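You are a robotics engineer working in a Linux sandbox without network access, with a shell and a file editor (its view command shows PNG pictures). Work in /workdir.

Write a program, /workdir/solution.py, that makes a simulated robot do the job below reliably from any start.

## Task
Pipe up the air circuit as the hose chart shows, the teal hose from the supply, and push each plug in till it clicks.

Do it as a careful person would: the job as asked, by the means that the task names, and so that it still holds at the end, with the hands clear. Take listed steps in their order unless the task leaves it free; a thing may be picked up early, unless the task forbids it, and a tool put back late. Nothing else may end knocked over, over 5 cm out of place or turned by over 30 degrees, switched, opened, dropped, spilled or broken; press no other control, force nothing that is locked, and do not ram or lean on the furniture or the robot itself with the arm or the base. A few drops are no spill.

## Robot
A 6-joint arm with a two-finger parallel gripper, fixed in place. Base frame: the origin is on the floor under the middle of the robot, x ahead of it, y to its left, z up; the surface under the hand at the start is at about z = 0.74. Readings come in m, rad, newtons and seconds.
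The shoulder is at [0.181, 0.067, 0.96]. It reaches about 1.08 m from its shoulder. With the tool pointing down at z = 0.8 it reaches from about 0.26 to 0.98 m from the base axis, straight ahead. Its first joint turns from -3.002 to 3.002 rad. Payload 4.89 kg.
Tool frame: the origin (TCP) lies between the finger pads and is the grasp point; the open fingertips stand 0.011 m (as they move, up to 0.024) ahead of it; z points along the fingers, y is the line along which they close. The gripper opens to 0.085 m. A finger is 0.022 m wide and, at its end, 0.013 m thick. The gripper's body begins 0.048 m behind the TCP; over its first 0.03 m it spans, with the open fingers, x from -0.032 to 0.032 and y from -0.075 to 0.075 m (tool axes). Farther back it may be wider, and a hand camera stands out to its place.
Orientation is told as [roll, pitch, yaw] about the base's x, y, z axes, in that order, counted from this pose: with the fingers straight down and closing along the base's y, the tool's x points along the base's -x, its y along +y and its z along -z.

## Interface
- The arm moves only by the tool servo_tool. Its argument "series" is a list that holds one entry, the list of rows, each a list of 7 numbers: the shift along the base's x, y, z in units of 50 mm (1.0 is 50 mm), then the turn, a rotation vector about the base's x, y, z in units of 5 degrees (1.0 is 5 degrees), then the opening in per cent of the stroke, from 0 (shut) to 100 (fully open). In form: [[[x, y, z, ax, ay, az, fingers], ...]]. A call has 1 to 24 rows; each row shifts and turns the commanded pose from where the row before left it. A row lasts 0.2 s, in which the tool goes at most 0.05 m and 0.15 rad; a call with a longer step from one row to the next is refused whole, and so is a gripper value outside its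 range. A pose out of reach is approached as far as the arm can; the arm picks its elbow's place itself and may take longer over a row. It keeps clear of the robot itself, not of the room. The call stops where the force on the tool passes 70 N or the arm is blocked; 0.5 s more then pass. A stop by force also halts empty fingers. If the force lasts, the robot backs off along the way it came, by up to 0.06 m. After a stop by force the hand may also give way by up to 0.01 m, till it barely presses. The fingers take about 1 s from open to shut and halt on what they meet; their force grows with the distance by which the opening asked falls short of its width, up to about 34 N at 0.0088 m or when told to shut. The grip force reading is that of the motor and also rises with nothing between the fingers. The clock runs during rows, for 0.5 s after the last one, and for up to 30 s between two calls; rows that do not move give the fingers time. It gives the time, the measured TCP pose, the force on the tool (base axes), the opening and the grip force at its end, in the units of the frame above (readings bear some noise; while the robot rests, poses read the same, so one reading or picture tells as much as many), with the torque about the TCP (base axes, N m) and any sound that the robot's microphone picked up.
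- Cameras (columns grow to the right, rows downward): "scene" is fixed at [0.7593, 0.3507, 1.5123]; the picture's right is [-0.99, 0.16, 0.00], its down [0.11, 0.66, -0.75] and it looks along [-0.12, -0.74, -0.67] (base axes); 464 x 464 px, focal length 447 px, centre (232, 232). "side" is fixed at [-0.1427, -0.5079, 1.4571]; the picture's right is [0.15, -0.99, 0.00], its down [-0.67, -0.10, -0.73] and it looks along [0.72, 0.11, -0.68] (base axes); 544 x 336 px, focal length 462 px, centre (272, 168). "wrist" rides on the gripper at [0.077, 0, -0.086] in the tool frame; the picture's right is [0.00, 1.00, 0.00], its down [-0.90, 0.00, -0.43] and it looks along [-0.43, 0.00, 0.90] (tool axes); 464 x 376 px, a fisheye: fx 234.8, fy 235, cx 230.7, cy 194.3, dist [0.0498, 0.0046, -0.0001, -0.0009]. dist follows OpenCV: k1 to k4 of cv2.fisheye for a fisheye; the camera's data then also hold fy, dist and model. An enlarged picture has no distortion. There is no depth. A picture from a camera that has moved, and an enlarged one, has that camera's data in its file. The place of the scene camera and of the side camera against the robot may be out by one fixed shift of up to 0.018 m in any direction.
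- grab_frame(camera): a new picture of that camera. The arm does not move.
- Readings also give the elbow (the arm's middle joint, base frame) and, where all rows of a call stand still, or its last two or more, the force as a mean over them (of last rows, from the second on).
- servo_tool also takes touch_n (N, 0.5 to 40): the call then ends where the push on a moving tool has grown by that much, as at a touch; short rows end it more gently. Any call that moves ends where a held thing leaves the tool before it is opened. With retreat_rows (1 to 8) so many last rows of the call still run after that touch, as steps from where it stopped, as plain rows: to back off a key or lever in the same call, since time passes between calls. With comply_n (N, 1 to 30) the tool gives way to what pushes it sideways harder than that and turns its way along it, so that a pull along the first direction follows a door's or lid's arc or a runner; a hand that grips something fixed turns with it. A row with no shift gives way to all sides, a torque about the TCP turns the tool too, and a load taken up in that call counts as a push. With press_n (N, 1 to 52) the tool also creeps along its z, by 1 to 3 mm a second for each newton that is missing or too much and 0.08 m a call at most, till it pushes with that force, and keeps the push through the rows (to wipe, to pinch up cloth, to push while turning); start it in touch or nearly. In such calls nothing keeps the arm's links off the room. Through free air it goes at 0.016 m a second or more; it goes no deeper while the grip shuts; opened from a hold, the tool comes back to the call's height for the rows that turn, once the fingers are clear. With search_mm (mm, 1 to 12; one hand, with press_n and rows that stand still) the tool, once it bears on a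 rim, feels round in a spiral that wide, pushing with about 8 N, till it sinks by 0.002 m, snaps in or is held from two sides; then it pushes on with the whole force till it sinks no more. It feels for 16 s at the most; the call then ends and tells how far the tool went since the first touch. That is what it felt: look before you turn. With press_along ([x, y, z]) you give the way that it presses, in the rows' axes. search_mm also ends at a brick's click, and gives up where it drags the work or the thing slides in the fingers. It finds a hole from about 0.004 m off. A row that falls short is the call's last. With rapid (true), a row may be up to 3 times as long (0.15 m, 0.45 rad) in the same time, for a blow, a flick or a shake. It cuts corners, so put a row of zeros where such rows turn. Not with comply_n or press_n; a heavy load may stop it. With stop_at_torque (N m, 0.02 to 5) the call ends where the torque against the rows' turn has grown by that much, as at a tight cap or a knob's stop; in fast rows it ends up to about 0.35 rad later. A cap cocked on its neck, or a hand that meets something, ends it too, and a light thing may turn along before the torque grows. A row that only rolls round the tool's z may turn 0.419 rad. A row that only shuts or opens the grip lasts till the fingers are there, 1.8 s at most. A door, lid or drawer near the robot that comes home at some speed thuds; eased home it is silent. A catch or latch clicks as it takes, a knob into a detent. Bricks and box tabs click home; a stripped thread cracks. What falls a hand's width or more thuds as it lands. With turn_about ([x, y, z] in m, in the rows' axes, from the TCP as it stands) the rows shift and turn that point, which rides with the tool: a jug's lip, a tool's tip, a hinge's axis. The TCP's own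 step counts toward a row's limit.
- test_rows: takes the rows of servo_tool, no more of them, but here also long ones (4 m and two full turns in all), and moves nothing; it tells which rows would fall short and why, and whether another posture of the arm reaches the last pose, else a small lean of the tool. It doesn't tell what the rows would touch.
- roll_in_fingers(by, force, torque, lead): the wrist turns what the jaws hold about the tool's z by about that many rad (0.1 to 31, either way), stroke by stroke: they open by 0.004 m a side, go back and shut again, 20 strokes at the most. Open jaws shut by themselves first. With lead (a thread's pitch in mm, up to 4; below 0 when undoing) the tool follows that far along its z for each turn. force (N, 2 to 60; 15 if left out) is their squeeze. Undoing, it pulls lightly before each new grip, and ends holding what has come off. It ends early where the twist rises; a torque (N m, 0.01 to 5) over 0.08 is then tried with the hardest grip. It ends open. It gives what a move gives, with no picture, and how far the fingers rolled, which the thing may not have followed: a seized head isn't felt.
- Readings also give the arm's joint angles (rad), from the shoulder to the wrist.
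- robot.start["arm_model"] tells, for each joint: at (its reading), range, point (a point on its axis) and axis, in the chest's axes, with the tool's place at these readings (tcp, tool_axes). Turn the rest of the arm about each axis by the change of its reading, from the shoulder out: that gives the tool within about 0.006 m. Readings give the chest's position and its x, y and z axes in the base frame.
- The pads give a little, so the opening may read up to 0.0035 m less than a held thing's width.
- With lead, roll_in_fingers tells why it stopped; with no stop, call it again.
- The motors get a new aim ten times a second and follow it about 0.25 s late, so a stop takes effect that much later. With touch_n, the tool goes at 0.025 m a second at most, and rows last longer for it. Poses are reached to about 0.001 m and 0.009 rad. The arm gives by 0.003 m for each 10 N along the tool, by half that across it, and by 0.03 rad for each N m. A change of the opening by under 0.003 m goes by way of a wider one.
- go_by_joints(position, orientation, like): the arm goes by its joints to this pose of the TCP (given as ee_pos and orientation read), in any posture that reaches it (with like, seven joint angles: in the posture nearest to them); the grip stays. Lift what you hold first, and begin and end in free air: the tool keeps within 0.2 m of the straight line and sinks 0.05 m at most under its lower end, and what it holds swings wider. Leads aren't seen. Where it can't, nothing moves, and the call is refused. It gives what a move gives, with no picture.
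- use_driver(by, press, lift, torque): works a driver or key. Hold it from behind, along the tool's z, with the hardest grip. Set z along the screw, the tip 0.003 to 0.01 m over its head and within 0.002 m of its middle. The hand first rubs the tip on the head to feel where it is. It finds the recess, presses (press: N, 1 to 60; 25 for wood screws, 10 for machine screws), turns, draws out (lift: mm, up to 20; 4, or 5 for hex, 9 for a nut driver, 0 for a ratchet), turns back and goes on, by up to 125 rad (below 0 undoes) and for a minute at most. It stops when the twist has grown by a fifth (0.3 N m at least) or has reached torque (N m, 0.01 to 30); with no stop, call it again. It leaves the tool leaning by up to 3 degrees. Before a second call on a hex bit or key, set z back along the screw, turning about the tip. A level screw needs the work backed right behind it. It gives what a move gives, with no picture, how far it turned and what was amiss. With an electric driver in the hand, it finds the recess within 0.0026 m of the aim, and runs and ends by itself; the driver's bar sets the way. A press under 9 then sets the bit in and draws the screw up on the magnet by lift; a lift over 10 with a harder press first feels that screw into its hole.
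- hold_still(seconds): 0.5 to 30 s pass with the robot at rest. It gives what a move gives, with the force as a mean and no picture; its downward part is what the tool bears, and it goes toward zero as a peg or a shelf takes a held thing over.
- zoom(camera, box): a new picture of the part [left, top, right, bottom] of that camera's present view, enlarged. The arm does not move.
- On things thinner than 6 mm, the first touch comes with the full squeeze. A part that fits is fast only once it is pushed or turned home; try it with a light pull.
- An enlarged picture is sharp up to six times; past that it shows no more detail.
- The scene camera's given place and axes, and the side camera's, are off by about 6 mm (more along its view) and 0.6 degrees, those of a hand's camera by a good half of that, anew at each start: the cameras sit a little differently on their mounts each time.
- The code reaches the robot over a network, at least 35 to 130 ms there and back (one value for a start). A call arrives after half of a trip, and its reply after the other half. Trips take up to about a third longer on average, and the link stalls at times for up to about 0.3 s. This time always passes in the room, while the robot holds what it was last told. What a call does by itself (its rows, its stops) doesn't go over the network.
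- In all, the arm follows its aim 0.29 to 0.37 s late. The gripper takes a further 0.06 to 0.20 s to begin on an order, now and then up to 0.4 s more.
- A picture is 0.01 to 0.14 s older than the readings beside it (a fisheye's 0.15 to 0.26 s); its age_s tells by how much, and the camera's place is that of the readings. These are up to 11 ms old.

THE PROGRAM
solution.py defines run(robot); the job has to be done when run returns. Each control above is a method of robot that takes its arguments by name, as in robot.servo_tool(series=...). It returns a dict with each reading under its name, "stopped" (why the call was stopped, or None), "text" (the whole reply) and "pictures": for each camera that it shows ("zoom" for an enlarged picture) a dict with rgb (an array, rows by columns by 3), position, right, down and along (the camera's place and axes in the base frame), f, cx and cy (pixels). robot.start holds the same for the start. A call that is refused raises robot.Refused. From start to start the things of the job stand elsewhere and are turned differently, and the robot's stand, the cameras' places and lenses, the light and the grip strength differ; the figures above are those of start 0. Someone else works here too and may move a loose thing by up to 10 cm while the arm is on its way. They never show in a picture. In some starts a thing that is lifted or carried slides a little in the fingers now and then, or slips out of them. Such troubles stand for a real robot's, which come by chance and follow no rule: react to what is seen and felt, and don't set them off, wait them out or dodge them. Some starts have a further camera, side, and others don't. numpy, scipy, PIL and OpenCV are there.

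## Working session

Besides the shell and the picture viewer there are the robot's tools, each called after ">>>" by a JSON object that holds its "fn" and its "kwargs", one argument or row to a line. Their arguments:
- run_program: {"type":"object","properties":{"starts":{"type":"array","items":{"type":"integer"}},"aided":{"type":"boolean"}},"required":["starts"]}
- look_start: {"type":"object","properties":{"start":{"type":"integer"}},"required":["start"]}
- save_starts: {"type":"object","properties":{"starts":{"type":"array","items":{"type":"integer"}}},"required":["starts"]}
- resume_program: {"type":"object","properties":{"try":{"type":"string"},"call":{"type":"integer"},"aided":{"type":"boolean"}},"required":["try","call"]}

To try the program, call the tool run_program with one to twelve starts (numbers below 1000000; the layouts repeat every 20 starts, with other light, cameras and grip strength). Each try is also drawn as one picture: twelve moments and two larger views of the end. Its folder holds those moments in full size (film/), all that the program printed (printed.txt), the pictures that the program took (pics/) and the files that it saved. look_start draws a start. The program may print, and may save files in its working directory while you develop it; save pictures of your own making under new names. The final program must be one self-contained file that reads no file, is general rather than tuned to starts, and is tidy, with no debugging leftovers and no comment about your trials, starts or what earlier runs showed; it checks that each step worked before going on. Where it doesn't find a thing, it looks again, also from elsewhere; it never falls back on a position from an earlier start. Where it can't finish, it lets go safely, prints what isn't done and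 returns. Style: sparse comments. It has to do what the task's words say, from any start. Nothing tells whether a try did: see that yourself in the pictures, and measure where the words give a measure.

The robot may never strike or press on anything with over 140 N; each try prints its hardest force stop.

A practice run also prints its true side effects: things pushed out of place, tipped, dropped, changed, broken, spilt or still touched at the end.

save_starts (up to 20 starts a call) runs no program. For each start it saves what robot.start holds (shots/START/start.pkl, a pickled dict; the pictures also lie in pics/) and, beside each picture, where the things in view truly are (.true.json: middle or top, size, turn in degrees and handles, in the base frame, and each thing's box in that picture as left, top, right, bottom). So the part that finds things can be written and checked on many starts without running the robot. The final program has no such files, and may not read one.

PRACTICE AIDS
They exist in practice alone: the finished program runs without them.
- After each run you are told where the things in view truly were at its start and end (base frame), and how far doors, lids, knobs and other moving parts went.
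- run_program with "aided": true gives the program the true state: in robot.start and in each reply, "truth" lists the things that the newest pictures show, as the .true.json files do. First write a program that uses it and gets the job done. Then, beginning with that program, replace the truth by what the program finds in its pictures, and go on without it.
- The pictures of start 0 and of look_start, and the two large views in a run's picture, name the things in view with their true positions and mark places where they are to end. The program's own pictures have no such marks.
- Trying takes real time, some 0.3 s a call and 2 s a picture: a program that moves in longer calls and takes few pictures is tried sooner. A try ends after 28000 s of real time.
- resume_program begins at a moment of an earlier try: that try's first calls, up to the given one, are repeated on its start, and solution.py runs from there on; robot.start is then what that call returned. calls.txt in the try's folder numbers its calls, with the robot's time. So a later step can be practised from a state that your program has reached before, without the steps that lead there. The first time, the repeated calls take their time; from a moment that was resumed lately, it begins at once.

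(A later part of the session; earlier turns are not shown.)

```bash
cd /workdir && cat dev/p5_chart.py dev/p6_plan.py
```

```text
# ---------------------------------------------------------------- chart and table

CHART_DOTS = LAYOUT * [1.03, 1.17, 0]
CHART_SHEET = np.array([(-0.215, -0.197, 0.0), (0.206, 0.104, 0.0)])
CHART_SLOPE, CHART_DOT_HEIGHT = np.radians(60), 0.094


def chart_dots(view, board):
    """Pixels of the chart's port dots in the order of the board's sockets, or None."""
    _, _, stats, blobs = cv2.connectedComponentsWithStats(np.uint8(blueness(view.rgb.astype(np.float32)) > 0.55))
    w, h, area = stats[:, 2:].T
    blobs = blobs[(area > 20) & (area < 500) & (area > 0.6 * w * h) & (np.maximum(w, h) < 1.8 * np.minimum(w, h))]
    blobs = blobs[norm(blobs[:, None] - view.project(board.place(LAYOUT))).min(1) > 15][:14]
    for four in itertools.permutations(blobs, 4):
        H = cv2.getPerspectiveTransform(np.float32(LAYOUT[[0, 3, 7, 4], :2]), np.float32(four))
        miss = norm(cv2.perspectiveTransform(LAYOUT[None, :, :2], H)[0][:, None] - blobs)
        if miss.min(1).max() < 2 and len(set(miss.argmin(1))) == len(LAYOUT):
            return blobs[miss.argmin(1)]
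    return None


def read_chart(view, board):
    """The links as (socket, socket, colour), the chart as balls, and its corners."""
    dots = chart_dots(view, board)
    if dots is None:
        raise Trouble("the hose chart is not in sight")

    def place(x, local):
        return at_height(x, board.table + CHART_DOT_HEIGHT) + local @ (turn(UP * x[2]) @ turn([-CHART_SLOPE, 0, 0])).T
    x = least_squares(lambda x: (view.project(place(x, CHART_DOTS)) - dots).ravel(), [*board.place([0, -0.3, 0])[:2], board.yaw]).x
    s = np.linspace(0.18, 0.82, 25)[:, None]
    drawn = []
    for (i, a), (j, b) in itertools.combinations(enumerate(CHART_DOTS), 2):
        bows = np.linspace(-0.06, 0.06, 61)[:, None, None] * unit(np.cross(UP, b - a))
        uv = view.project(place(x, a + s * (b - a) + 4 * s * (1 - s) * bows))
        drawn += [(sample(view.maps, uv, hue).mean(1).max(), i, j, colour) for colour, (hue, _) in HOSE_CHANNELS.items()]
    links, names = [], list(SOCKETS)
    for cover, i, j, colour in sorted(drawn, reverse=True):
        if cover > 0.6 and not any({names[i], names[j]} & set(link) for link in links):
            links.append((names[i], names[j], colour))
    if 2 * len(links) < len(SOCKETS):
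        raise Trouble("could not read every line of the hose chart")
    face = place(x, shell(*CHART_SHEET, 0.02))
    edge = face[np.abs(np.abs((face - face.mean(0)) @ heading(x[2])) - np.ptp(CHART_SHEET[:, 0]) / 2) < 0.001]
    sides = [at_height(p, z) for p in edge for z in np.arange(board.table, p[2], 0.025)]
    body = np.vstack([face, sides])
    return links, balls(body, 0.016), np.vstack([body, body - [0, 0, 1] * (body - board.table) - 0.06 * heading(x[2] + np.pi / 2)])


def table_grey(view, board):
    u, v = np.meshgrid(np.arange(-0.3, 0.3, 0.005), np.arange(PLATE[3] + 0.02, PLATE[3] + 0.09, 0.005))
    uv = view.project(board.place(np.stack([u, v, 0 * u - SOCKET_HEIGHT], -1)))
    return np.array([np.median(sample(view.rgb, uv[view.inside(uv)], c)) for c in range(3)])


def outline_mask(view, bodies, grow):
    mask = np.zeros(view.rgb.shape[:2], np.uint8)
    for P in bodies:
        P = P[view.depth(P) > 0.01]
        if len(P):
            cv2.fillConvexPoly(mask, cv2.convexHull(np.int32(np.clip(view.project(P), -3000, 3000))), 1)
    return cv2.dilate(mask, np.ones((grow, grow))) > 0


class Table:
    """Which parts of the table round the board have been seen bare, and which hold bulky things."""

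    def __init__(self, board):
        self.board = board
        self.u, self.v = np.meshgrid(np.arange(-0.8, 0.8, 0.005), np.arange(REAR, 0.35, 0.005))
        self.places = board.place(np.stack([self.u, self.v, 0 * self.u - SOCKET_HEIGHT], -1))
        self.bare, self.covered = np.zeros((2, *self.u.shape), bool)

    def note(self, view, known):
        uv = view.project(self.places)
        fingers = view.tool_p + hand_corners(view.opening)[:8] @ view.tool_R.T
        seen = view.inside(uv) & (sample(np.float32(outline_mask(view, [*known, *fingers], 9)), uv) < 0.5)
        light = np.exp(sample(view.maps, uv, LIGHT)) - 0.25
        odd = (light < 0.68) | (light > 1.45) | (sample(view.maps, uv, WARM) > 0.15)
        bulky = ndimage.binary_opening(odd & seen, np.ones((9, 9)))
        self.bare |= seen & ~ndimage.binary_dilation(bulky, iterations=3)
        self.covered |= bulky

    def bulky_things(self):
        """Their height is not known, so they count as tall. The floor lies beyond the front edge."""
        solid = self.covered & ~self.bare & (self.v < 0)
        rim = solid & ~ndimage.binary_erosion(solid) & ndimage.binary_dilation(self.bare, iterations=6)
        feet = self.places[rim]
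        feet = feet[np.unique(np.round(feet[:, :2] / 0.025), axis=0, return_index=True)[1]]
        return balls((feet[:, None] + np.outer(np.arange(0, 0.34, 0.03), UP)).reshape(-1, 3), 0.025)

    def room_at(self, P):
        """Distance from points to the nearest place that is not bare table."""
        local = self.board.local(P)
        cells = np.stack([local[..., 0] - self.u[0, 0], local[..., 1] - self.v[0, 0]], -1) / 0.005
        return sample(0.005 * ndimage.distance_transform_edt(self.bare), cells)


# ---------------------------------------------------------------- planning

OPEN, SHUT, PINCH = 0.024, 0.015, 0.016
SLANTS = np.radians([32, 40, 48, 58, 68])
CARRY_SLANTS = np.radians([48, 68, 80, 91, 105, 120, 135])
FULL, HIGH, NECK, FORWARD = 0.0, -0.009, -0.03, 0.009
AZIMUTHS = np.radians(np.arange(0, 360, 10))
ENOUGH = 0.012
SPREAD, STRAND_GIVE = 0.07, 0.008


def upright(centre):
    return Plug(centre, -UP)


def hanging(shape):
    """The mate of a plug held upright at the origin. The hose has these angles from the vertical when it bears no weight."""
    count = round(HOSE_LENGTH / HOSE_STEP)
    rest = np.interp(np.minimum(np.arange(count + 4) / (count - 1), 1), np.linspace(0, 1, len(shape)), shape)
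    weight, angles = np.r_[np.full(count, 0.0095), 0, 0, 0, 0.475], rest.copy()
    for _ in range(200):
        x = HOSE_STEP * np.r_[0, np.cumsum(np.sin(angles))]
        moment = np.cumsum((weight * x[1:])[::-1])[::-1] - np.cumsum(weight[::-1])[::-1] * x[:-1]
        angles += 0.1 * (rest + np.cumsum(moment * (np.arange(count + 4) < count)) - angles)
    ahead = np.column_stack([np.sin(angles), 0 * angles, np.cos(angles)])
    line = TAIL * UP + HOSE_STEP * np.cumsum(ahead[:count], 0)
    return Plug(line[-1] + TAIL * ahead[-1], ahead[-1], hose=line[::-1])


PLAIN_HANG = hanging(np.pi * ramp(np.linspace(0, 1, 50), 0.335, 0.665))


def oddness(hang):
    return min(norm(hang.hose - PLAIN_HANG.hose).max() / 0.06, 1)


def hang_of(plug):
    """How a loose hose would hang from this plug, going by the shape that it lies in."""
    if len(plug.hose) * HOSE_STEP < 0.9 * HOSE_LENGTH:
        return PLAIN_HANG
    ahead = np.diff(plug.hose, axis=0)
    hang = hanging(ndimage.gaussian_filter1d(np.unwrap(np.arctan2(ahead @ plug.side(), -ahead @ plug.way)), 1))
    return hang if oddness(hang) > 0.3 else PLAIN_HANG


def leaves_pad(point, way):
    return min((PAD_END - point[2]) / way[2], (PAD_HALF - point[0]) / way[0])


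def in_hand(slant, depth, along=FULL):
    """A plug in the tool frame, its axis that deep behind the pads' outer corner and the pads that much nearer its tip.
    In the grips for plugging in, its shoulder stands clear of the pads."""
    way, wrist = np.array([np.sin(slant), 0, np.cos(slant)]), np.array([np.cos(slant), 0, -np.sin(slant)])
    corner = np.sign(way[2])
    through = np.array([-PAD_HALF * corner, 0, PAD_END]) + depth * wrist
    if slant > SLANTS[-1] + 0.01:
        return Plug(through + (corner * np.clip(depth * abs(np.tan(slant)) / 2, 0, PAD_HALF) - along) * way, way)
    if along == NECK:
        return Plug(through + (max(leaves_pad(through + a * wrist, way) for a in np.linspace(-0.007, 0.007, 9)) + TAIL + 0.001) * way, way)
    return Plug(through + (leaves_pad(through, way) - 0.0055 - along) * way, way)


def shoulder_room(held):
    """How far the plug's shoulder stands out of the pads where they would meet a socket's collar."""
    across = np.cross([0, 1, 0], held.way)
    return BODY - max(leaves_pad(held.centre + a * across, held.way) for a in (-0.005, 0, 0.005))


def by_neck(held):
    """Whether the pads hold the hose right behind the plug instead of its body."""
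    return norm(held.centre) > PAD_END + BODY


def holding_pose(plug, wrist, held):
    """Tool pose that has the held plug at this plug's place, with the wrist on that side of it."""
    R = frame(plug.way, wrist) @ frame(held.way, np.cross([0, 1, 0], held.way)).T
    return plug.centre - R @ held.centre, R


def hanging_load(held, bend, hang):
    """A hose that hangs from its held plug, as balls in the tool frame."""
    plug, mate = upright(np.zeros(3)), hang.turned(bend)
    p, R = holding_pose(plug, heading(0), held)
    return balls((np.vstack([mate.hose[::4], mate.centre, mate.tip, plug.tip]) - p) @ R, 0.008)


def hose_balls(plug, give=0.0, hose_give=0.0):
    """A plug and its hose, less the distances by which the fingers may push them aside."""
    return np.vstack([plug_balls(plug) - [0, 0, 0, give], balls(plug.hose, HOSE_RADIUS - max(2 * give, hose_give))])


def crowding(plug):
    """How much a coil of its own hose crowds a lying plug, from 0 to 1 where it lies across the body."""
    return ramp(norm(flat(plug.hose[8:] - plug.centre)).min(initial=1), 0.022, 0.007)


class Planner:
    """Rates grips and approaches by their clearance in metres, less small costs."""

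    def __init__(self, space):
        self.space, self.board = space, space.board
        self.carry_height = self.board.origin[2] + TIP + 0.014
        self.begin(None)

    def begin(self, link):
        self.link, self.known = link, {}

    def seat(self, name, colour=None):
        return Plug(self.board.sockets[name] + (BODY + 0.0005) * UP, -UP, colour)

    def floor_under(self, point):
        return self.board.table if self.board.off_plate(point) > 0 else self.board.origin[2] + PLATE[4]

    def access(self, poses, without=(), opening=OPEN):
        """Clearance of the open hand at the poses and on its straight way there."""
        p, R = stacked(poses)
        gaps = self.space.gaps(np.vstack([p - back * R[:, :, 2] for back in (0, 0.02, 0.05)]), np.vstack([R] * 3), opening, without)
        return gaps.reshape(3, -1).min(0)

    def grips(self, plug, slants=SLANTS, depths=(0.0055, 0.007, 0.010), count=24, along=FULL, opening=OPEN):
        """The ways to take a plug, best first, as (rating, wrist side, plug in the hand)."""
        height = plug.centre[2] - self.board.table
        if height < PLUG_RADIUS + 0.001:
            count, depths = 1, (min(height - 0.0004, 0.007),)
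        axes = frame(plug.way, UP + 1e-4 * self.board.front)
        wrists = [axes @ heading(a) for a in np.arange(count) * 2 * np.pi / count]
        options = [(w, in_hand(s, d, along), d - 0.012 * abs(s - 0.7) + min(along, 0)) for w in wrists if w[2] > -0.6 for s in slants for d in depths]
        poses = [holding_pose(plug, w, held) for w, held, _ in options]
        gaps = self.access(poses, ("target",), opening)
        fine = np.flatnonzero(gaps > 0.001)
        if len(fine):
            gaps[fine] *= self.space.gaps(*stacked([poses[k] for k in fine]), SHUT, ("target",)) > 0.001
        rated = [(min(g, ENOUGH) + 0.5 * (firmness - 0.01), w, held) for g, (w, held, firmness) in zip(gaps, options) if g > 0.001]
        return sorted(rated, key=lambda grip: -grip[0])

    def way_in(self, p, R, plug, opening):
        """Where to bring the open fingers in from. A lying plug is best met from ahead, so that no finger lands on its hose."""
        wrist = frame(plug.way, -R[:, 2])[:, 0]
        ways = np.array([-R[:, 2], wrist, unit(wrist + plug.way)])
        costs = [0.005, 0.004, 0] if abs(plug.way[2]) < 0.4 and plug.way @ R[:, 2] > 0 else [0, 0.002, 0.004]
        gaps = [self.space.gaps(p + np.outer([0.008, 0.013, 0.02, 0.035], way), np.array([R] * 4), opening, ("target",)).min() for way in ways]
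        return ways[np.argmax(np.minimum(gaps, ENOUGH) - costs)]

    def pinches(self, line, usable):
        """The ways to pinch a hose, better near the start of its line, as (rating, piece of hose, wrist side, piece in the hand)."""
        options = []
        for k in [k for k in range(3, len(line) - 2, 2) if usable[k]]:
            point, way, slants = line[k - 1:k + 2].mean(0), unit(line[k - 2] - line[k + 2]), CARRY_SLANTS[1:6]
            if point[2] < self.board.table + PLUG_RADIUS + 0.001:
                point, way, slants = at_height(point, self.board.table + HOSE_RADIUS), unit(flat(way)), CARRY_SLANTS[2:4]
            for piece in (Plug(point, way), Plug(point, -way)):
                options += [(rating + 0.006 * abs(held.way[0]) - 0.0004 * k, piece, wrist, held)
                            for rating, wrist, held in self.grips(piece, slants, (0.008,), 8, opening=PINCH)]
        return options

    def insertions(self, name, held, other=None):
        """Clearance at a socket for each azimuth of the wrist; the hose may already lead to another socket."""
        key = (name, other, *np.round(held.centre, 4), round(held.way[0], 2))
            seat = self.seat(name)
            with self.space.supposing(balls(arch(seat, self.seat(other))[8:], HOSE_RADIUS) if other else balls([], 0)):
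                gaps = self.access([holding_pose(seat, heading(a), held) for a in AZIMUTHS], (name, "own hose", "target"))
            self.known[key] = np.minimum(gaps, ENOUGH)

    def landing(self, name, az, hang):
        """Where the free plug comes to stand when its mate is put into a socket."""
        plug = hang.turned(az, self.seat(name).centre)
        shift = max(0.034 - hang.centre[0], 0) * heading(az)
        return plug.drawn_to(plug.centre + shift + max(self.floor_under(plug.tip + shift) + 0.003 - plug.tip[2], 0) * UP)

    def hose_gap(self, lines):
        """How far these lines keep from the finished hoses."""
        others = [name for name in self.space.things if not name.startswith("link")]
        return self.space.point_gaps(np.vstack(lines)[::2], others, floor=False).min() - HOSE_RADIUS

    def landing_ratings(self, first, second, hang):
        """For each azimuth round the first socket: how well a plug standing there can be fetched."""
        if (first, hang) in self.known:
            return self.known[first, hang]
        space, seat, ratings = self.space, self.seat(first), []
        for az in AZIMUTHS:
            plug = self.landing(first, az, hang)
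            stem = np.array([plug.tail, plug.centre, plug.tip + 0.02 * UP, plug.centre + 0.02 * UP])
            rating = space.point_gaps(stem, ("target",), floor=False).min() - PLUG_RADIUS - 0.004
            stops = [upright(plug.centre + s * (self.seat(second).centre - plug.centre)) for s in (0.3, 0.6)]
            rating = min(rating, self.hose_gap([plug.hose] + [arch(seat, stop)[8:] for stop in stops]))
            if rating > -0.01:
                with space.supposing(np.vstack([plug_balls(seat), balls(plug.hose[8:], HOSE_RADIUS - STRAND_GIVE * oddness(hang))])):
                    fetch = [grip[0] for along in (FULL, HIGH) for grip in self.grips(plug, SLANTS[:2], (0.01,), 12, along)]
                rating = min(rating, np.mean(sorted(fetch + [-0.01] * 3)[-3:]))
            ratings.append(rating)
        # An oddly bent hose lands less surely, which matters least at the open front of the board.
        unsure = 0.006 * oddness(hang) * (1.2 - (flat(seat.centre - self.board.middle) @ self.board.front > 0) * np.cos(AZIMUTHS - azimuth(self.board.front)))
        self.known[first, hang] = np.clip(ratings, -0.02, ENOUGH) - unsure
        return self.known[first, hang]

    def first_place(self, held, bend, hang):
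        """Best (rating, socket, wrist azimuth) for a plug whose mate hangs at that angle from the wrist."""
        options = []
        for name, other in (self.link[:2], self.link[1::-1]):
            gaps, landings = self.insertions(name, held), self.landing_ratings(name, other, hang)
            spread = sum(np.interp(AZIMUTHS + bend + d, AZIMUTHS, landings, period=2 * np.pi) for d in (-0.2, 0, 0.2)) / 3
            rating = np.minimum(gaps, spread + 0.004) + 0.3 * (gaps + spread) + 0.002 * np.cos(AZIMUTHS - azimuth(self.board.front))
            options += [(r, name, a) for r, a, g in zip(rating, AZIMUTHS, gaps) if g > 0.001]
        return max(options, default=(-1.0, None, None))

    def swings(self, plug, wrist, held, name, other):
        """Ways to lead a taken plug round its seated mate to the second socket: (rating, wrist azimuth, poses)."""
        anchor, goal = self.seat(other), self.seat(name)
        start, end = flat(plug.centre - anchor.centre), flat(goal.centre - anchor.centre)
        bend = (azimuth(-start) - azimuth(turn_between(plug.way, -UP) @ wrist)) % (2 * np.pi)
        bends = (azimuth(-end) - AZIMUTHS) % (2 * np.pi)
        gaps = self.insertions(name, held, other)
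        ratings = gaps - 0.002 * (bends - bend) ** 2 + 0.002 * np.cos(AZIMUTHS - azimuth(self.board.front))
        ratings[(gaps < 0.001) | (np.cos(bends) > 0.5) | (np.cos(bend) > 0.6)] = -1
        load = balls([held.centre, held.tip], PLUG_RADIUS)
        short = wrapped(azimuth(end) - azimuth(start))
        ways = []
        for k, sweep in itertools.product(np.argsort(-ratings)[:5:2], (short, short - 2 * np.pi * np.sign(short))):
            if ratings[k] > -1 and abs(sweep) < 4.6:
                s = np.r_[0, eased(int(4 + max(abs(sweep - bends[k] + bend) / 0.1, abs(sweep) * 5, norm(end - start) / 0.014)))]
                reach = norm(start) + s * (norm(end) - norm(start))
                reach = np.maximum(reach, np.minimum(0.065, reach + 0.1 * np.minimum(s, 1 - s)))
                round_by = azimuth(start) + s * sweep
                plugs = [upright(at_height(anchor.centre + r * heading(a), self.carry_height)) for r, a in zip(reach, round_by)]
                wrists = round_by + np.pi - bend - s * (bends[k] - bend)
                poses = [holding_pose(p, heading(a), held) for p, a in zip(plugs, wrists)]
                if self.space.is_smooth(*stacked(poses)):
                    gap = self.space.gaps(*stacked(poses), SHUT, ("own hose", "target"), load).min()
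                    rub = self.hose_gap([arch(anchor, plug)[8:] for plug in plugs[::3]]) + 0.008
                    if gap > 0:
                        ways.append((ratings[k] + min(gap, 0.006) + 0.7 * min(rub, ENOUGH) - 0.001 * abs(sweep), AZIMUTHS[k], poses))
        return ways

    def turning_place(self, plug, held, load):
        """A pose near a plug on the table in which to hold it upright, its mate hanging free."""
        inward = unit(flat(self.board.place((0, 0.1, 0)) - plug.centre))
        natural = azimuth(plug.way + 0.3 * self.board.front)
        options = [(4 * shift + 6 * rise + 0.3 * abs(wrapped(az - natural)),
                    holding_pose(upright(at_height(plug.centre + shift * inward, self.board.origin[2] + 0.1 + rise)), heading(az), held))
                   for shift in (0, 0.04, 0.08, 0.14) for rise in (0, 0.05, 0.12) for az in AZIMUTHS[::2]]
        p, R = stacked([pose for _, pose in options])
        cost = np.array([c for c, _ in options]) + 80 * np.maximum(0.025 - self.space.gaps(p, R, SHUT, load=load), 0)
        cost += 10 * np.maximum(0.15 - self.space.kin.solve(p, R)[2], 0)
        return options[cost.argmin()][1]

    def open_places(self, anchor, near):
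        """Points on the plate or the table where the free plug of a hose would stand in the open, with their ratings."""
        places = [anchor.centre + reach * heading(az) for reach in (0.07, 0.1) for az in AZIMUTHS]
        places = np.array([at_height(place, self.floor_under(place)) for place in places])
        room = self.space.point_gaps(places + TIP * UP, ("own hose",), floor=False)
        rub = [self.hose_gap([arch(anchor, upright(place + TIP * UP))[8:]]) for place in places]
        return places, np.minimum(room, 0.045) + np.minimum(rub, 0.01) + 0.1 * ((places - anchor.centre) @ self.board.front - norm(places - near))

    def lead(self, anchor, tip, line, pinches):
        """How to lead a plug round its seated mate into the open by its hose: the pinch, the hand's poses, and the way down."""
        places, ratings = self.open_places(anchor, tip)
        start, s = flat(tip - anchor.centre), np.r_[0, eased(20)]
        lift, options = max(self.board.origin[2] + 0.005 - tip[2], 0.01) * UP, []
        for rating, piece, wrist, held in sorted(pinches, key=lambda pinch: -pinch[0]):
            k = norm(line - piece.centre).argmin()
            onward = piece.centre + 0.035 * unit(line[k - 2] - line[k + 2]) + lift - anchor.tail - 0.035 * UP
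            slack = HOSE_STEP * k - 0.08 - np.maximum(norm(onward), norm(onward + np.outer(norm(flat(places - anchor.centre)), unit(start)) - start))
            if len(options) < 600 and norm(flat(piece.centre - anchor.centre)) > 0.025:
                options += [(rating + 0.5 * r, piece, wrist, held, place) for r, place in zip(ratings[slack > 0], places[slack > 0])]
        for _, piece, wrist, held, place in sorted(options, key=lambda o: -o[0]):
            p, R = holding_pose(piece, wrist, held)
            end = flat(place - anchor.centre)
            sweep, out = wrapped(azimuth(end) - azimuth(start)), norm(end) * unit(start) - start
            poses = [(anchor.centre + turn(UP * t * sweep) @ (p + lift + t * out - anchor.centre), turn(UP * t * sweep) @ R) for t in s]
            down = (place + 0.004 * UP - tip - lift) * UP
            load = balls([(tip - p) @ R, (tip + TIP * UP - p) @ R], PLUG_RADIUS)
            if 0.4 < abs(sweep) < 2.2 and self.space.is_smooth(*stacked(poses)) and self.space.gaps(*stacked(poses[2:]), SHUT, ("own hose",), load).min() > 0.002:
                if self.access([(poses[-1][0] + down, poses[-1][1])], ("own hose",))[0] > 0.003:
                    return (piece, wrist, held), [(q - p, T) for q, T in poses], down
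        raise Trouble("the free end of the hose cannot be reached")

    def spot_for(self, plug, holds, table):
        """The nearest free place to lay a hose from which it can be taken well: the hold to use, and the hand's pose there.
        A hold is (rating, the plug or a piece of its hose, wrist side, that thing in the hand)."""
        shape = flat(np.vstack([plug.hose[::3], plug.tip, plug.mate.tip if plug.mate else plug.hose[-1]]) - plug.centre)
        shape = np.vstack([shape + s * SPREAD * flat(plug.side()) for s in (0, 0.5, 1)])
        places = lattice(at_height(self.board.place((0, -0.05, 0)), self.board.table + PLUG_RADIUS), (0.6, 0.6, 0), 0.025)
        turns = np.radians(np.arange(-180, 180, 20))
        P = places[:, None, None] + np.array([shape @ turn(UP * a).T for a in turns])
        room = table.room_at(P).min(2)
        i, j = np.nonzero(room > 0.02)
        others = [name for name in self.space.things if name not in ("loose", "chart", "bulky")]
        free = self.space.point_gaps(P[i, j], others, floor=False).min(1, initial=1)
        costs = norm(flat(places[i] - plug.centre)) + 0.08 * np.abs(turns[j]) + 8 * np.maximum(0.045 - free, 0)
        costs += 2 * np.maximum(norm(flat(places[i])) - 0.75, 0) + 6 * np.maximum(0.055 - room[i, j], 0)
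        for k in np.argsort(costs)[:600]:
            place, R = places[i[k]], turn(UP * turns[j[k]])
            if free[k] > 0.015 and sum(grip[0] > 0.005 for grip in self.grips(Plug(place, R @ unit(flat(plug.way))))) >= 3:
                for hold in holds:
                    _, part, _, held = hold
                    p, grasp = holding_pose(Plug(place + R @ flat(part.centre - plug.centre), R @ unit(flat(part.way))), UP, held)
                    p[2] += max(self.board.table + 0.001 - (p + hand_corners(SHUT) @ grasp.T)[..., 2].min(), 0)
                    aside = SPREAD * R @ flat(plug.side())
                    if self.access([(p, grasp), (p + aside, grasp)]).min() > 0.002:
                        return hold, (p, grasp), aside
        raise Trouble("no free place for the hose")
```

```bash
cd /workdir && cat dev/p7_job.py
```

```text
# ---------------------------------------------------------------- seeing

ZONES = [(0.36, -0.03), (-0.36, -0.03), (0.0, 0.02), (0.58, 0.0), (-0.58, 0.0), (-0.4, -0.3), (0.4, -0.3)]


class Scout:
    """Moves the hand about safely and keeps what its camera has shown of the place."""

    def __init__(self, robot):
        self.arm = Arm(robot)
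        self.scene = View(robot.start["pictures"]["scene"])
        self.rng = np.random.default_rng(0)
        self.space = self.plan = self.grey = self.held = None
        self.links, self.loose, self.seated, self.setbacks = [], [], {}, 0

    def whim(self, size, count=None):
        """Noise that grows with each setback, so that a retry does not repeat the same choice."""
        return size * min(self.setbacks, 4) * self.rng.normal(size=count)

    def travel(self, p, R, load=None, room=0.02, rest=1, touch_n=None, **pace):
        arm = self.arm
        opening = SHUT if self.held else max(arm.opening, arm.width)
        poses, short = self.space.route(arm.aim_p, arm.aim_R, p, R, opening, load, room, **pace)
        say("route", short) if short else None
        if short > 0.012:
            raise NoWay("no free way for the hand")
        touch_n = touch_n or (6 if short > 0.002 else None)
        self.go(poses, rest, **({"touch_n": touch_n} if touch_n else {}))

    def go(self, poses, rest=1, **options):
        if not self.arm.follow(poses, rest, **options):
            raise Trouble("the move was cut short (%s)" % (self.arm.stopped or "out of reach").split(";")[0])

    def picture(self, target, radius):
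        view = self.arm.zoom(target, radius)
        if self.grey is not None:
            view.maps = colour_maps(view, self.grey)
        return view

    def look(self, target, radius, distance, aways, costs, side=None):
        """A picture from the cheapest of these directions that the hand can take safely."""
        arm = self.arm
        opening = STROKE if radius > 0.4 * distance else arm.opening
        costs = costs + self.whim(0.2, len(aways))
        options = [(looking_pose(target, away, distance, heading(a)), cost) for away, cost in zip(aways, costs) for a in AZIMUTHS[::3]]
        p, R = stacked([pose for pose, _ in options])
        q, _, margin = arm.kin.solve(np.vstack([arm.p, p]), np.vstack([[arm.R], R]))
        cost = np.array([c for _, c in options]) + 0.2 * norm(q[1:] - q[0]) + 9 * (margin[1:] < 0.15)
        cost += 0.6 * np.maximum(R[:, 2, 0], 0) if side is None else -0.5 * R[:, :, 0] @ side
        batches = (b[self.space.gaps(p[b], R[b], opening) > 0.025] for b in np.array_split(np.argsort(cost), len(cost) // 40 + 1))
        for k in itertools.islice((fine[0] for fine in batches if len(fine)), 4):
            with contextlib.suppress(NoWay):
                self.travel(p[k], R[k], rest=3 * (opening == arm.opening))
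                if opening != arm.opening:
                    arm.set_opening(opening)
                return self.picture(target, radius)
        raise Trouble("no place to look from")

    def look_from(self, target, radius, distance, away, side=None, earlier=()):
        aways = np.array([away] + [a for a in directions(200) if a[2] > 0.4])
        costs = 4 * np.arccos(np.clip(aways @ away, -1, 1))
        for view in earlier:
            costs += 25 * np.maximum(aways @ unit(view.at - target) - 0.85, 0)
        return self.look(target, radius, distance, aways, costs, side)

    def look_across(self, plug, target, radius, distance, earlier, side=None):
        """A side view of a plug, from well apart from the earlier views."""
        aways = np.array([a for a in directions(400) if a[2] > 0.35])
        costs = 3 * np.maximum(np.abs(aways @ plug.way) - 0.55, 0) - 0.2 * aways @ self.board.front
        for view in earlier:
            costs += 4 * np.maximum(np.abs(aways @ unit(view.at - target)) - 0.65, 0)
        for spot in (plug.centre + 0.008 * plug.way, plug.tail, target):
            costs += 0.7 * ~self.space.sight_is_free(spot, target + distance * aways, ("own hose", "target"))
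        return self.look(target, radius, distance, aways, costs, side)

    def find_board(self):
        arm = self.arm
        aim = self.scene.on_level([self.scene.cx, self.scene.cy], 0.74 + SOCKET_HEIGHT)
        arm.move(at_height(arm.p, max(arm.p[2], 1.12)), rest=0)
        for shift in [0 * UP] + [0.22 * heading(a) for a in np.arange(0, 6, 1.05)]:
            p, R = looking_pose(aim + shift, UP, 0.42, -flat(aim + shift))
            if arm.kin.solve(p[None], R[None])[2][0] > 0.05:
                arm.follow(arm.kin.between(arm.aim_p, arm.aim_R, p, R, True), 2)
                view = self.picture(aim + shift, 0.3)
                board = spot_board(view, aim + shift)
                if board:
                    return board, view
        raise Trouble("the board was not found")

    def settle_on(self, board):
        self.board, self.space = board, Space(self.arm.kin, board)
        self.plan = Planner(self.space)

    def survey(self):
        board, overview = self.find_board()
        self.settle_on(board)
        front = azimuth(board.front)
        views = [overview]
        for target, radius, distance, az, elevation in [((0.06, -0.04, 0), 0.11, 0.22, -0.9, 0.9), ((0.0, 0.0, 0), 0.07, 0.18, 0, 0.55),
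                                                        ((-0.03, -0.04, 0), 0.11, 0.22, 0.9, 0.9), ((0, -0.28, 0.03), 0.29, 0.5, 0, 0.8)]:
            views.append(self.look_from(board.place(target), radius, distance, bearing(front + az, elevation)))
        self.arm.mount[6:] = reading_offset(views)
        board, self.arm.mount, _ = calibrate(views, board, self.arm.mount)
        self.settle_on(board)
        self.grey = table_grey(overview, board)
        for view in views:
            view.maps = colour_maps(view, self.grey)
        links, self.space.things["chart"], chart = self.study_chart(views[-1])
        self.table = Table(board)
        known = [chart, board.place(box_corners([PLATE[0] - 0.02, PLATE[2] - 0.02, -SOCKET_HEIGHT], [PLATE[1] + 0.02, PLATE[3], 0]))]
        self.table.note(overview, known)
        for zone in ZONES[:2]:
            self.table.note(self.scan(board.place([*zone, 0])), known)
        self.space.things["bulky"] = self.table.bulky_things()
        for plug in [p for p in self.loose if not p.mate]:
            self.scan(plug.hose.mean(0))
        # The back row comes first, before other hoses stand in its way, and the air supply last.
        self.links = sorted(links, key=lambda k: ("AIR" in k, SOCKETS[k[0]][1] + SOCKETS[k[1]][1], -SOCKETS[k[0]][0]))

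    def study_chart(self, view):
        for u in (-0.15, 0.15, None):
            try:
                return read_chart(view, self.board)
            except Trouble:
                if u is None:
                    raise
            view = self.look_from(self.board.place((u, -0.28, 0.03)), 0.3, 0.5, bearing(azimuth(self.board.front), 0.7))

    def is_seated(self, plug, views):
        """Whether a plug that was found lines up with a seated one in all these views."""
        return any(all(norm(np.cross(unit(plug.centre - v.at), s.centre - v.at)) < 0.012 for v in views) for s in self.seated.values())

    def scan(self, place):
        """Looks down on a part of the table and renews the list of the hoses lying there."""
        middle = at_height(place, self.board.table + PLUG_RADIUS)
        view = self.look_from(middle, 0.29, 0.48, UP, self.board.front)
        ways = np.array([heading(a) for a in np.arange(0, 2 * np.pi, 0.12)])
        plugs = find_plugs([view], lattice(middle, (0.33, 0.33, 0), 0.002), ways, HOSE_CHANNELS, 10)
        found = with_hoses([view], [p for p in plugs if self.board.off_plate(p.centre) > 0 and not self.is_seated(p, [view])])
        self.renew_loose(found, lambda p: view.inside(view.project(p.hose), 10).all())
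        say("scan", *found)
        return view

    def search_round(self, place, radius=0.2):
        """Looks from three sides, which shows hoses that do not lie flat."""
        middle = at_height(place, self.board.table + 0.03)
        open_side = azimuth(place - self.board.middle + 0.25 * self.board.front)
        views = []
        for az, elevation in ((0, 1.45), (-1.0, 0.85), (1.0, 0.85)):
            views.append(self.look_from(middle, radius, 0.1 + 1.4 * radius, bearing(open_side + az, elevation), earlier=views))
        found = with_hoses(views, [self.resting(p) for p in self.plugs_near(views, middle, (radius, radius, 0.06), HOSE_CHANNELS, 8)])
        self.renew_loose(found, lambda p: False)
        say("search", *found)

    def plugs_near(self, views, centre, half, colours, most):
        places = lattice(centre, half, max(0.002, (np.prod(half) / 1.2e5) ** (1 / 3)))
        places = places[places[:, 2] > self.board.table + 0.003]
        for seat in self.seated.values():
            places = places[norm(places - seat.tail) > 0.011]
        return [p for p in find_plugs(views, places, directions(300), colours, most) if not self.is_seated(p, views)]

    def renew_loose(self, found, was_in_view):
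        def is_found(plug):
            return any(p.colour == plug.colour and norm(flat(plug.centre - p.centre)) < 0.03 and p.way @ plug.way > 0.5 for p in found)
        self.loose = found + [p for p in self.loose if not was_in_view(p) and not is_found(p)]
        self.note_loose()

    def note_loose(self, target=None, give=0.0):
        """Puts the loose hoses among the obstacles; a plug that is to be taken is listed apart."""
        cloud = np.vstack([balls([], 0)] + [hose_balls(p, give, STRAND_GIVE * (target in (p, p.mate or p))) for p in self.loose])
        own = np.zeros(len(cloud), bool)
        if target:
            own = norm(cloud[:, None, :3] - np.vstack([plug_balls(target)[:, :3], target.hose[:5]])).min(1) < 0.004
        self.space.things.update(loose=cloud[~own], target=cloud[own])

    def forget(self, plug):
        self.loose = [p for p in self.loose if p is not plug and p is not plug.mate]
        self.note_loose()

    def resting(self, plug):
        """A plug that lies on the table gets its exact height."""
        low = self.board.table + PLUG_RADIUS
        if plug.centre[2] < low + 0.0015 and abs(plug.way[2]) < 0.12:
            return Plug(at_height(plug.centre, low), unit(flat(plug.way)), plug.colour, plug.score)
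        return plug

    def locate(self, plug):
        """Measures a loose plug in space with one more picture. Gives the plug and that picture."""
        self.note_loose(plug)
        view = self.look_across(plug, plug.centre, 0.06, 0.2, plug.views[:1], flat(plug.way))
        views = [*plug.views, view]
        for found in (lambda: [refine_plug(views, plug)], lambda: self.plugs_near(views, plug.centre + 0.02 * UP, (0.03,) * 3, [plug.colour], 2)):
            for better in map(self.resting, found()):
                fits = match_plug(views, better.centre[None], better.way[None], plug.colour, 1.5)[:, 0]
                say("locate", plug, better, fits)
                if fits[-1] > 0.8 and np.sort(fits)[-2] > 0.8 and fits.mean() > 0.85:
                    better.hose, better.mate, better.views = plug.hose - plug.tail + better.tail, plug.mate, [view]
                    self.loose[self.loose.index(plug)] = better
                    if plug.mate:
                        plug.mate.mate = better
                    return better
        raise Trouble("the plug is not where it was seen")

    def free_end(self, anchor, guess):
        """The other plug of a hose that has one end in a socket, if it shows; the hose as seen from the socket; the views."""
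        near, views = guess is not None, []
        for count in range(3, 7):
            extent = np.vstack([guess.hose, guess.tip, anchor.tail]) if near else anchor.tail + 0.16 * directions(20)
            middle = (extent.min(0) + extent.max(0)) / 2
            radius = max(norm(extent - middle).max() + 0.025, 0.12)
            while len(views) < count:
                views.append(self.look_across(guess or anchor, middle, radius, 0.16 + radius, views))
            line = trace_hose(views, anchor, [])[0]
            traced = len(line) * HOSE_STEP > HOSE_LENGTH
            regions = [(guess.tail, (0.05, 0.05, 0.04))] if near else [(anchor.centre, (0.19, 0.19, 0.08))]
            if traced and not (near and norm(line[-1] - guess.tail) < 0.025):
                regions.append((line[-1], (0.025,) * 3))
            rated = []
            for plug in [p for region in regions for p in self.plugs_near(views, *region, [anchor.colour], 3)]:
                own, reached = trace_hose(views, plug, [anchor])
                cost, plug.hose = reached.get(anchor, (30, np.vstack([own[:30], line[30::-1]])))
                fits = match_plug(views, plug.centre[None], plug.way[None], plug.colour, 1.5)[:, 0]
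                plug.views = [v for v, fit in zip(views, fits) if fit > 0.85][-3:]
                say("free end", guess, plug, cost, fits, traced)
                if reached or count > 3 and plug.score > 1.1 and all(norm(plug.centre - p.centre) > 0.02 for p in self.loose):
                    rated.append((plug.score - 0.02 * cost, plug))
            best = max(rated, key=lambda r: r[0], default=(0, None))[1]
            if best and len(best.views) > 1 and best.score > 0.9:
                return best, best.hose[::-1], views
            near = bool(best) or traced
            if near:
                way = unit(line[-1] - line[-4])
                guess = best or Plug(line[-1] + TAIL * way, way, hose=line[::-1])
        return None, line, views

    def hanging_mate(self, bend, hang):
        """Checks the mate that hangs from the upright plug in the hand: its angle from the wrist, and its pose turned back by that."""
        plug, wrist = self.held_plug(), azimuth(-self.arm.R[:, 2])
        expected = hang.turned(wrist + bend, plug.centre)
        view = self.picture(plug.tip - 0.01 * UP, 0.11)
        places = lattice((plug.centre + expected.tail) / 2 - 0.015 * UP, (0.075, 0.075, 0.054), 0.003)
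        places = places[norm(np.cross(unit(places - view.at), plug.tail - view.at)) > 0.016]
        mates = [p for p in find_plugs([view], places, directions(300)[180:], [plug.colour], 4, 1.15) if not self.is_seated(p, [view])]
        # A single picture puts a plug a little too far off.
        mates = [Plug(view.at + 0.965 * (p.centre - view.at), p.way, p.colour, p.score) for p in mates]
        mate = max(mates, key=lambda p: p.score - 5 * norm(p.centre - expected.centre), default=expected)
        say("hangs", *[1000 * (p.centre - plug.centre) @ frame(UP, heading(wrist)) for p in (expected, mate)], mate.way, mate.score)
        az = azimuth((mate.centre - plug.centre) * hang.centre[0] / 0.05 + 0.02 * heading(wrist + bend))
        back = turn(-UP * az)
        return wrapped(az - wrist), hang.drawn_to(back @ (mate.centre - plug.centre), unit(back @ mate.way * [1, 0, 1]))

    def held_plug(self):
        arm = self.arm
        return Plug(arm.p + arm.R @ self.held.centre, arm.R @ self.held.way, self.held.colour)

    def inspect(self):
        """Looks at every plug that has clicked and strikes off those that are not fully home."""
        middle, front = self.board.middle + 0.02 * UP, azimuth(self.board.front)
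        views = [self.look_from(middle, 0.16, 0.34, bearing(front + az, 0.65)) for az in (0.55, -0.55)]
        for name, seat in list(self.seated.items()):
            home, closer = self.shows_home(views, seat), []
            while not home and len(closer) < 3:
                closer.append(self.look_across(seat, seat.centre, 0.05, 0.22, closer))
                home = self.shows_home(closer, seat)
            if not home:
                print("The plug at %s is not home." % name)
                del self.seated[name]
        for link in self.links:
            self.note_link(link)

    def shows_home(self, views, seat):
        heights = np.arange(-0.004, 0.012, 0.0005)
        fits = match_plug(views, seat.centre + np.outer(heights, UP), np.tile(-UP, (len(heights), 1)), seat.colour, 1.5)
        say("home", seat, fits.max(1), 1000 * heights[fits.argmax(1)])
        return fits.max() > 0.9 and heights[fits.max(0).argmax()] < 0.0022

    def note_link(self, link):
        ends = [self.seated[name] for name in link[:2] if name in self.seated]
        cloud = [balls([], 0)] + [plug_balls(end) for end in ends]
        if len(ends) == 2:
            cloud.append(balls(arch(*ends), HOSE_RADIUS))
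        self.space.things["link " + link[0]] = np.vstack(cloud)
```

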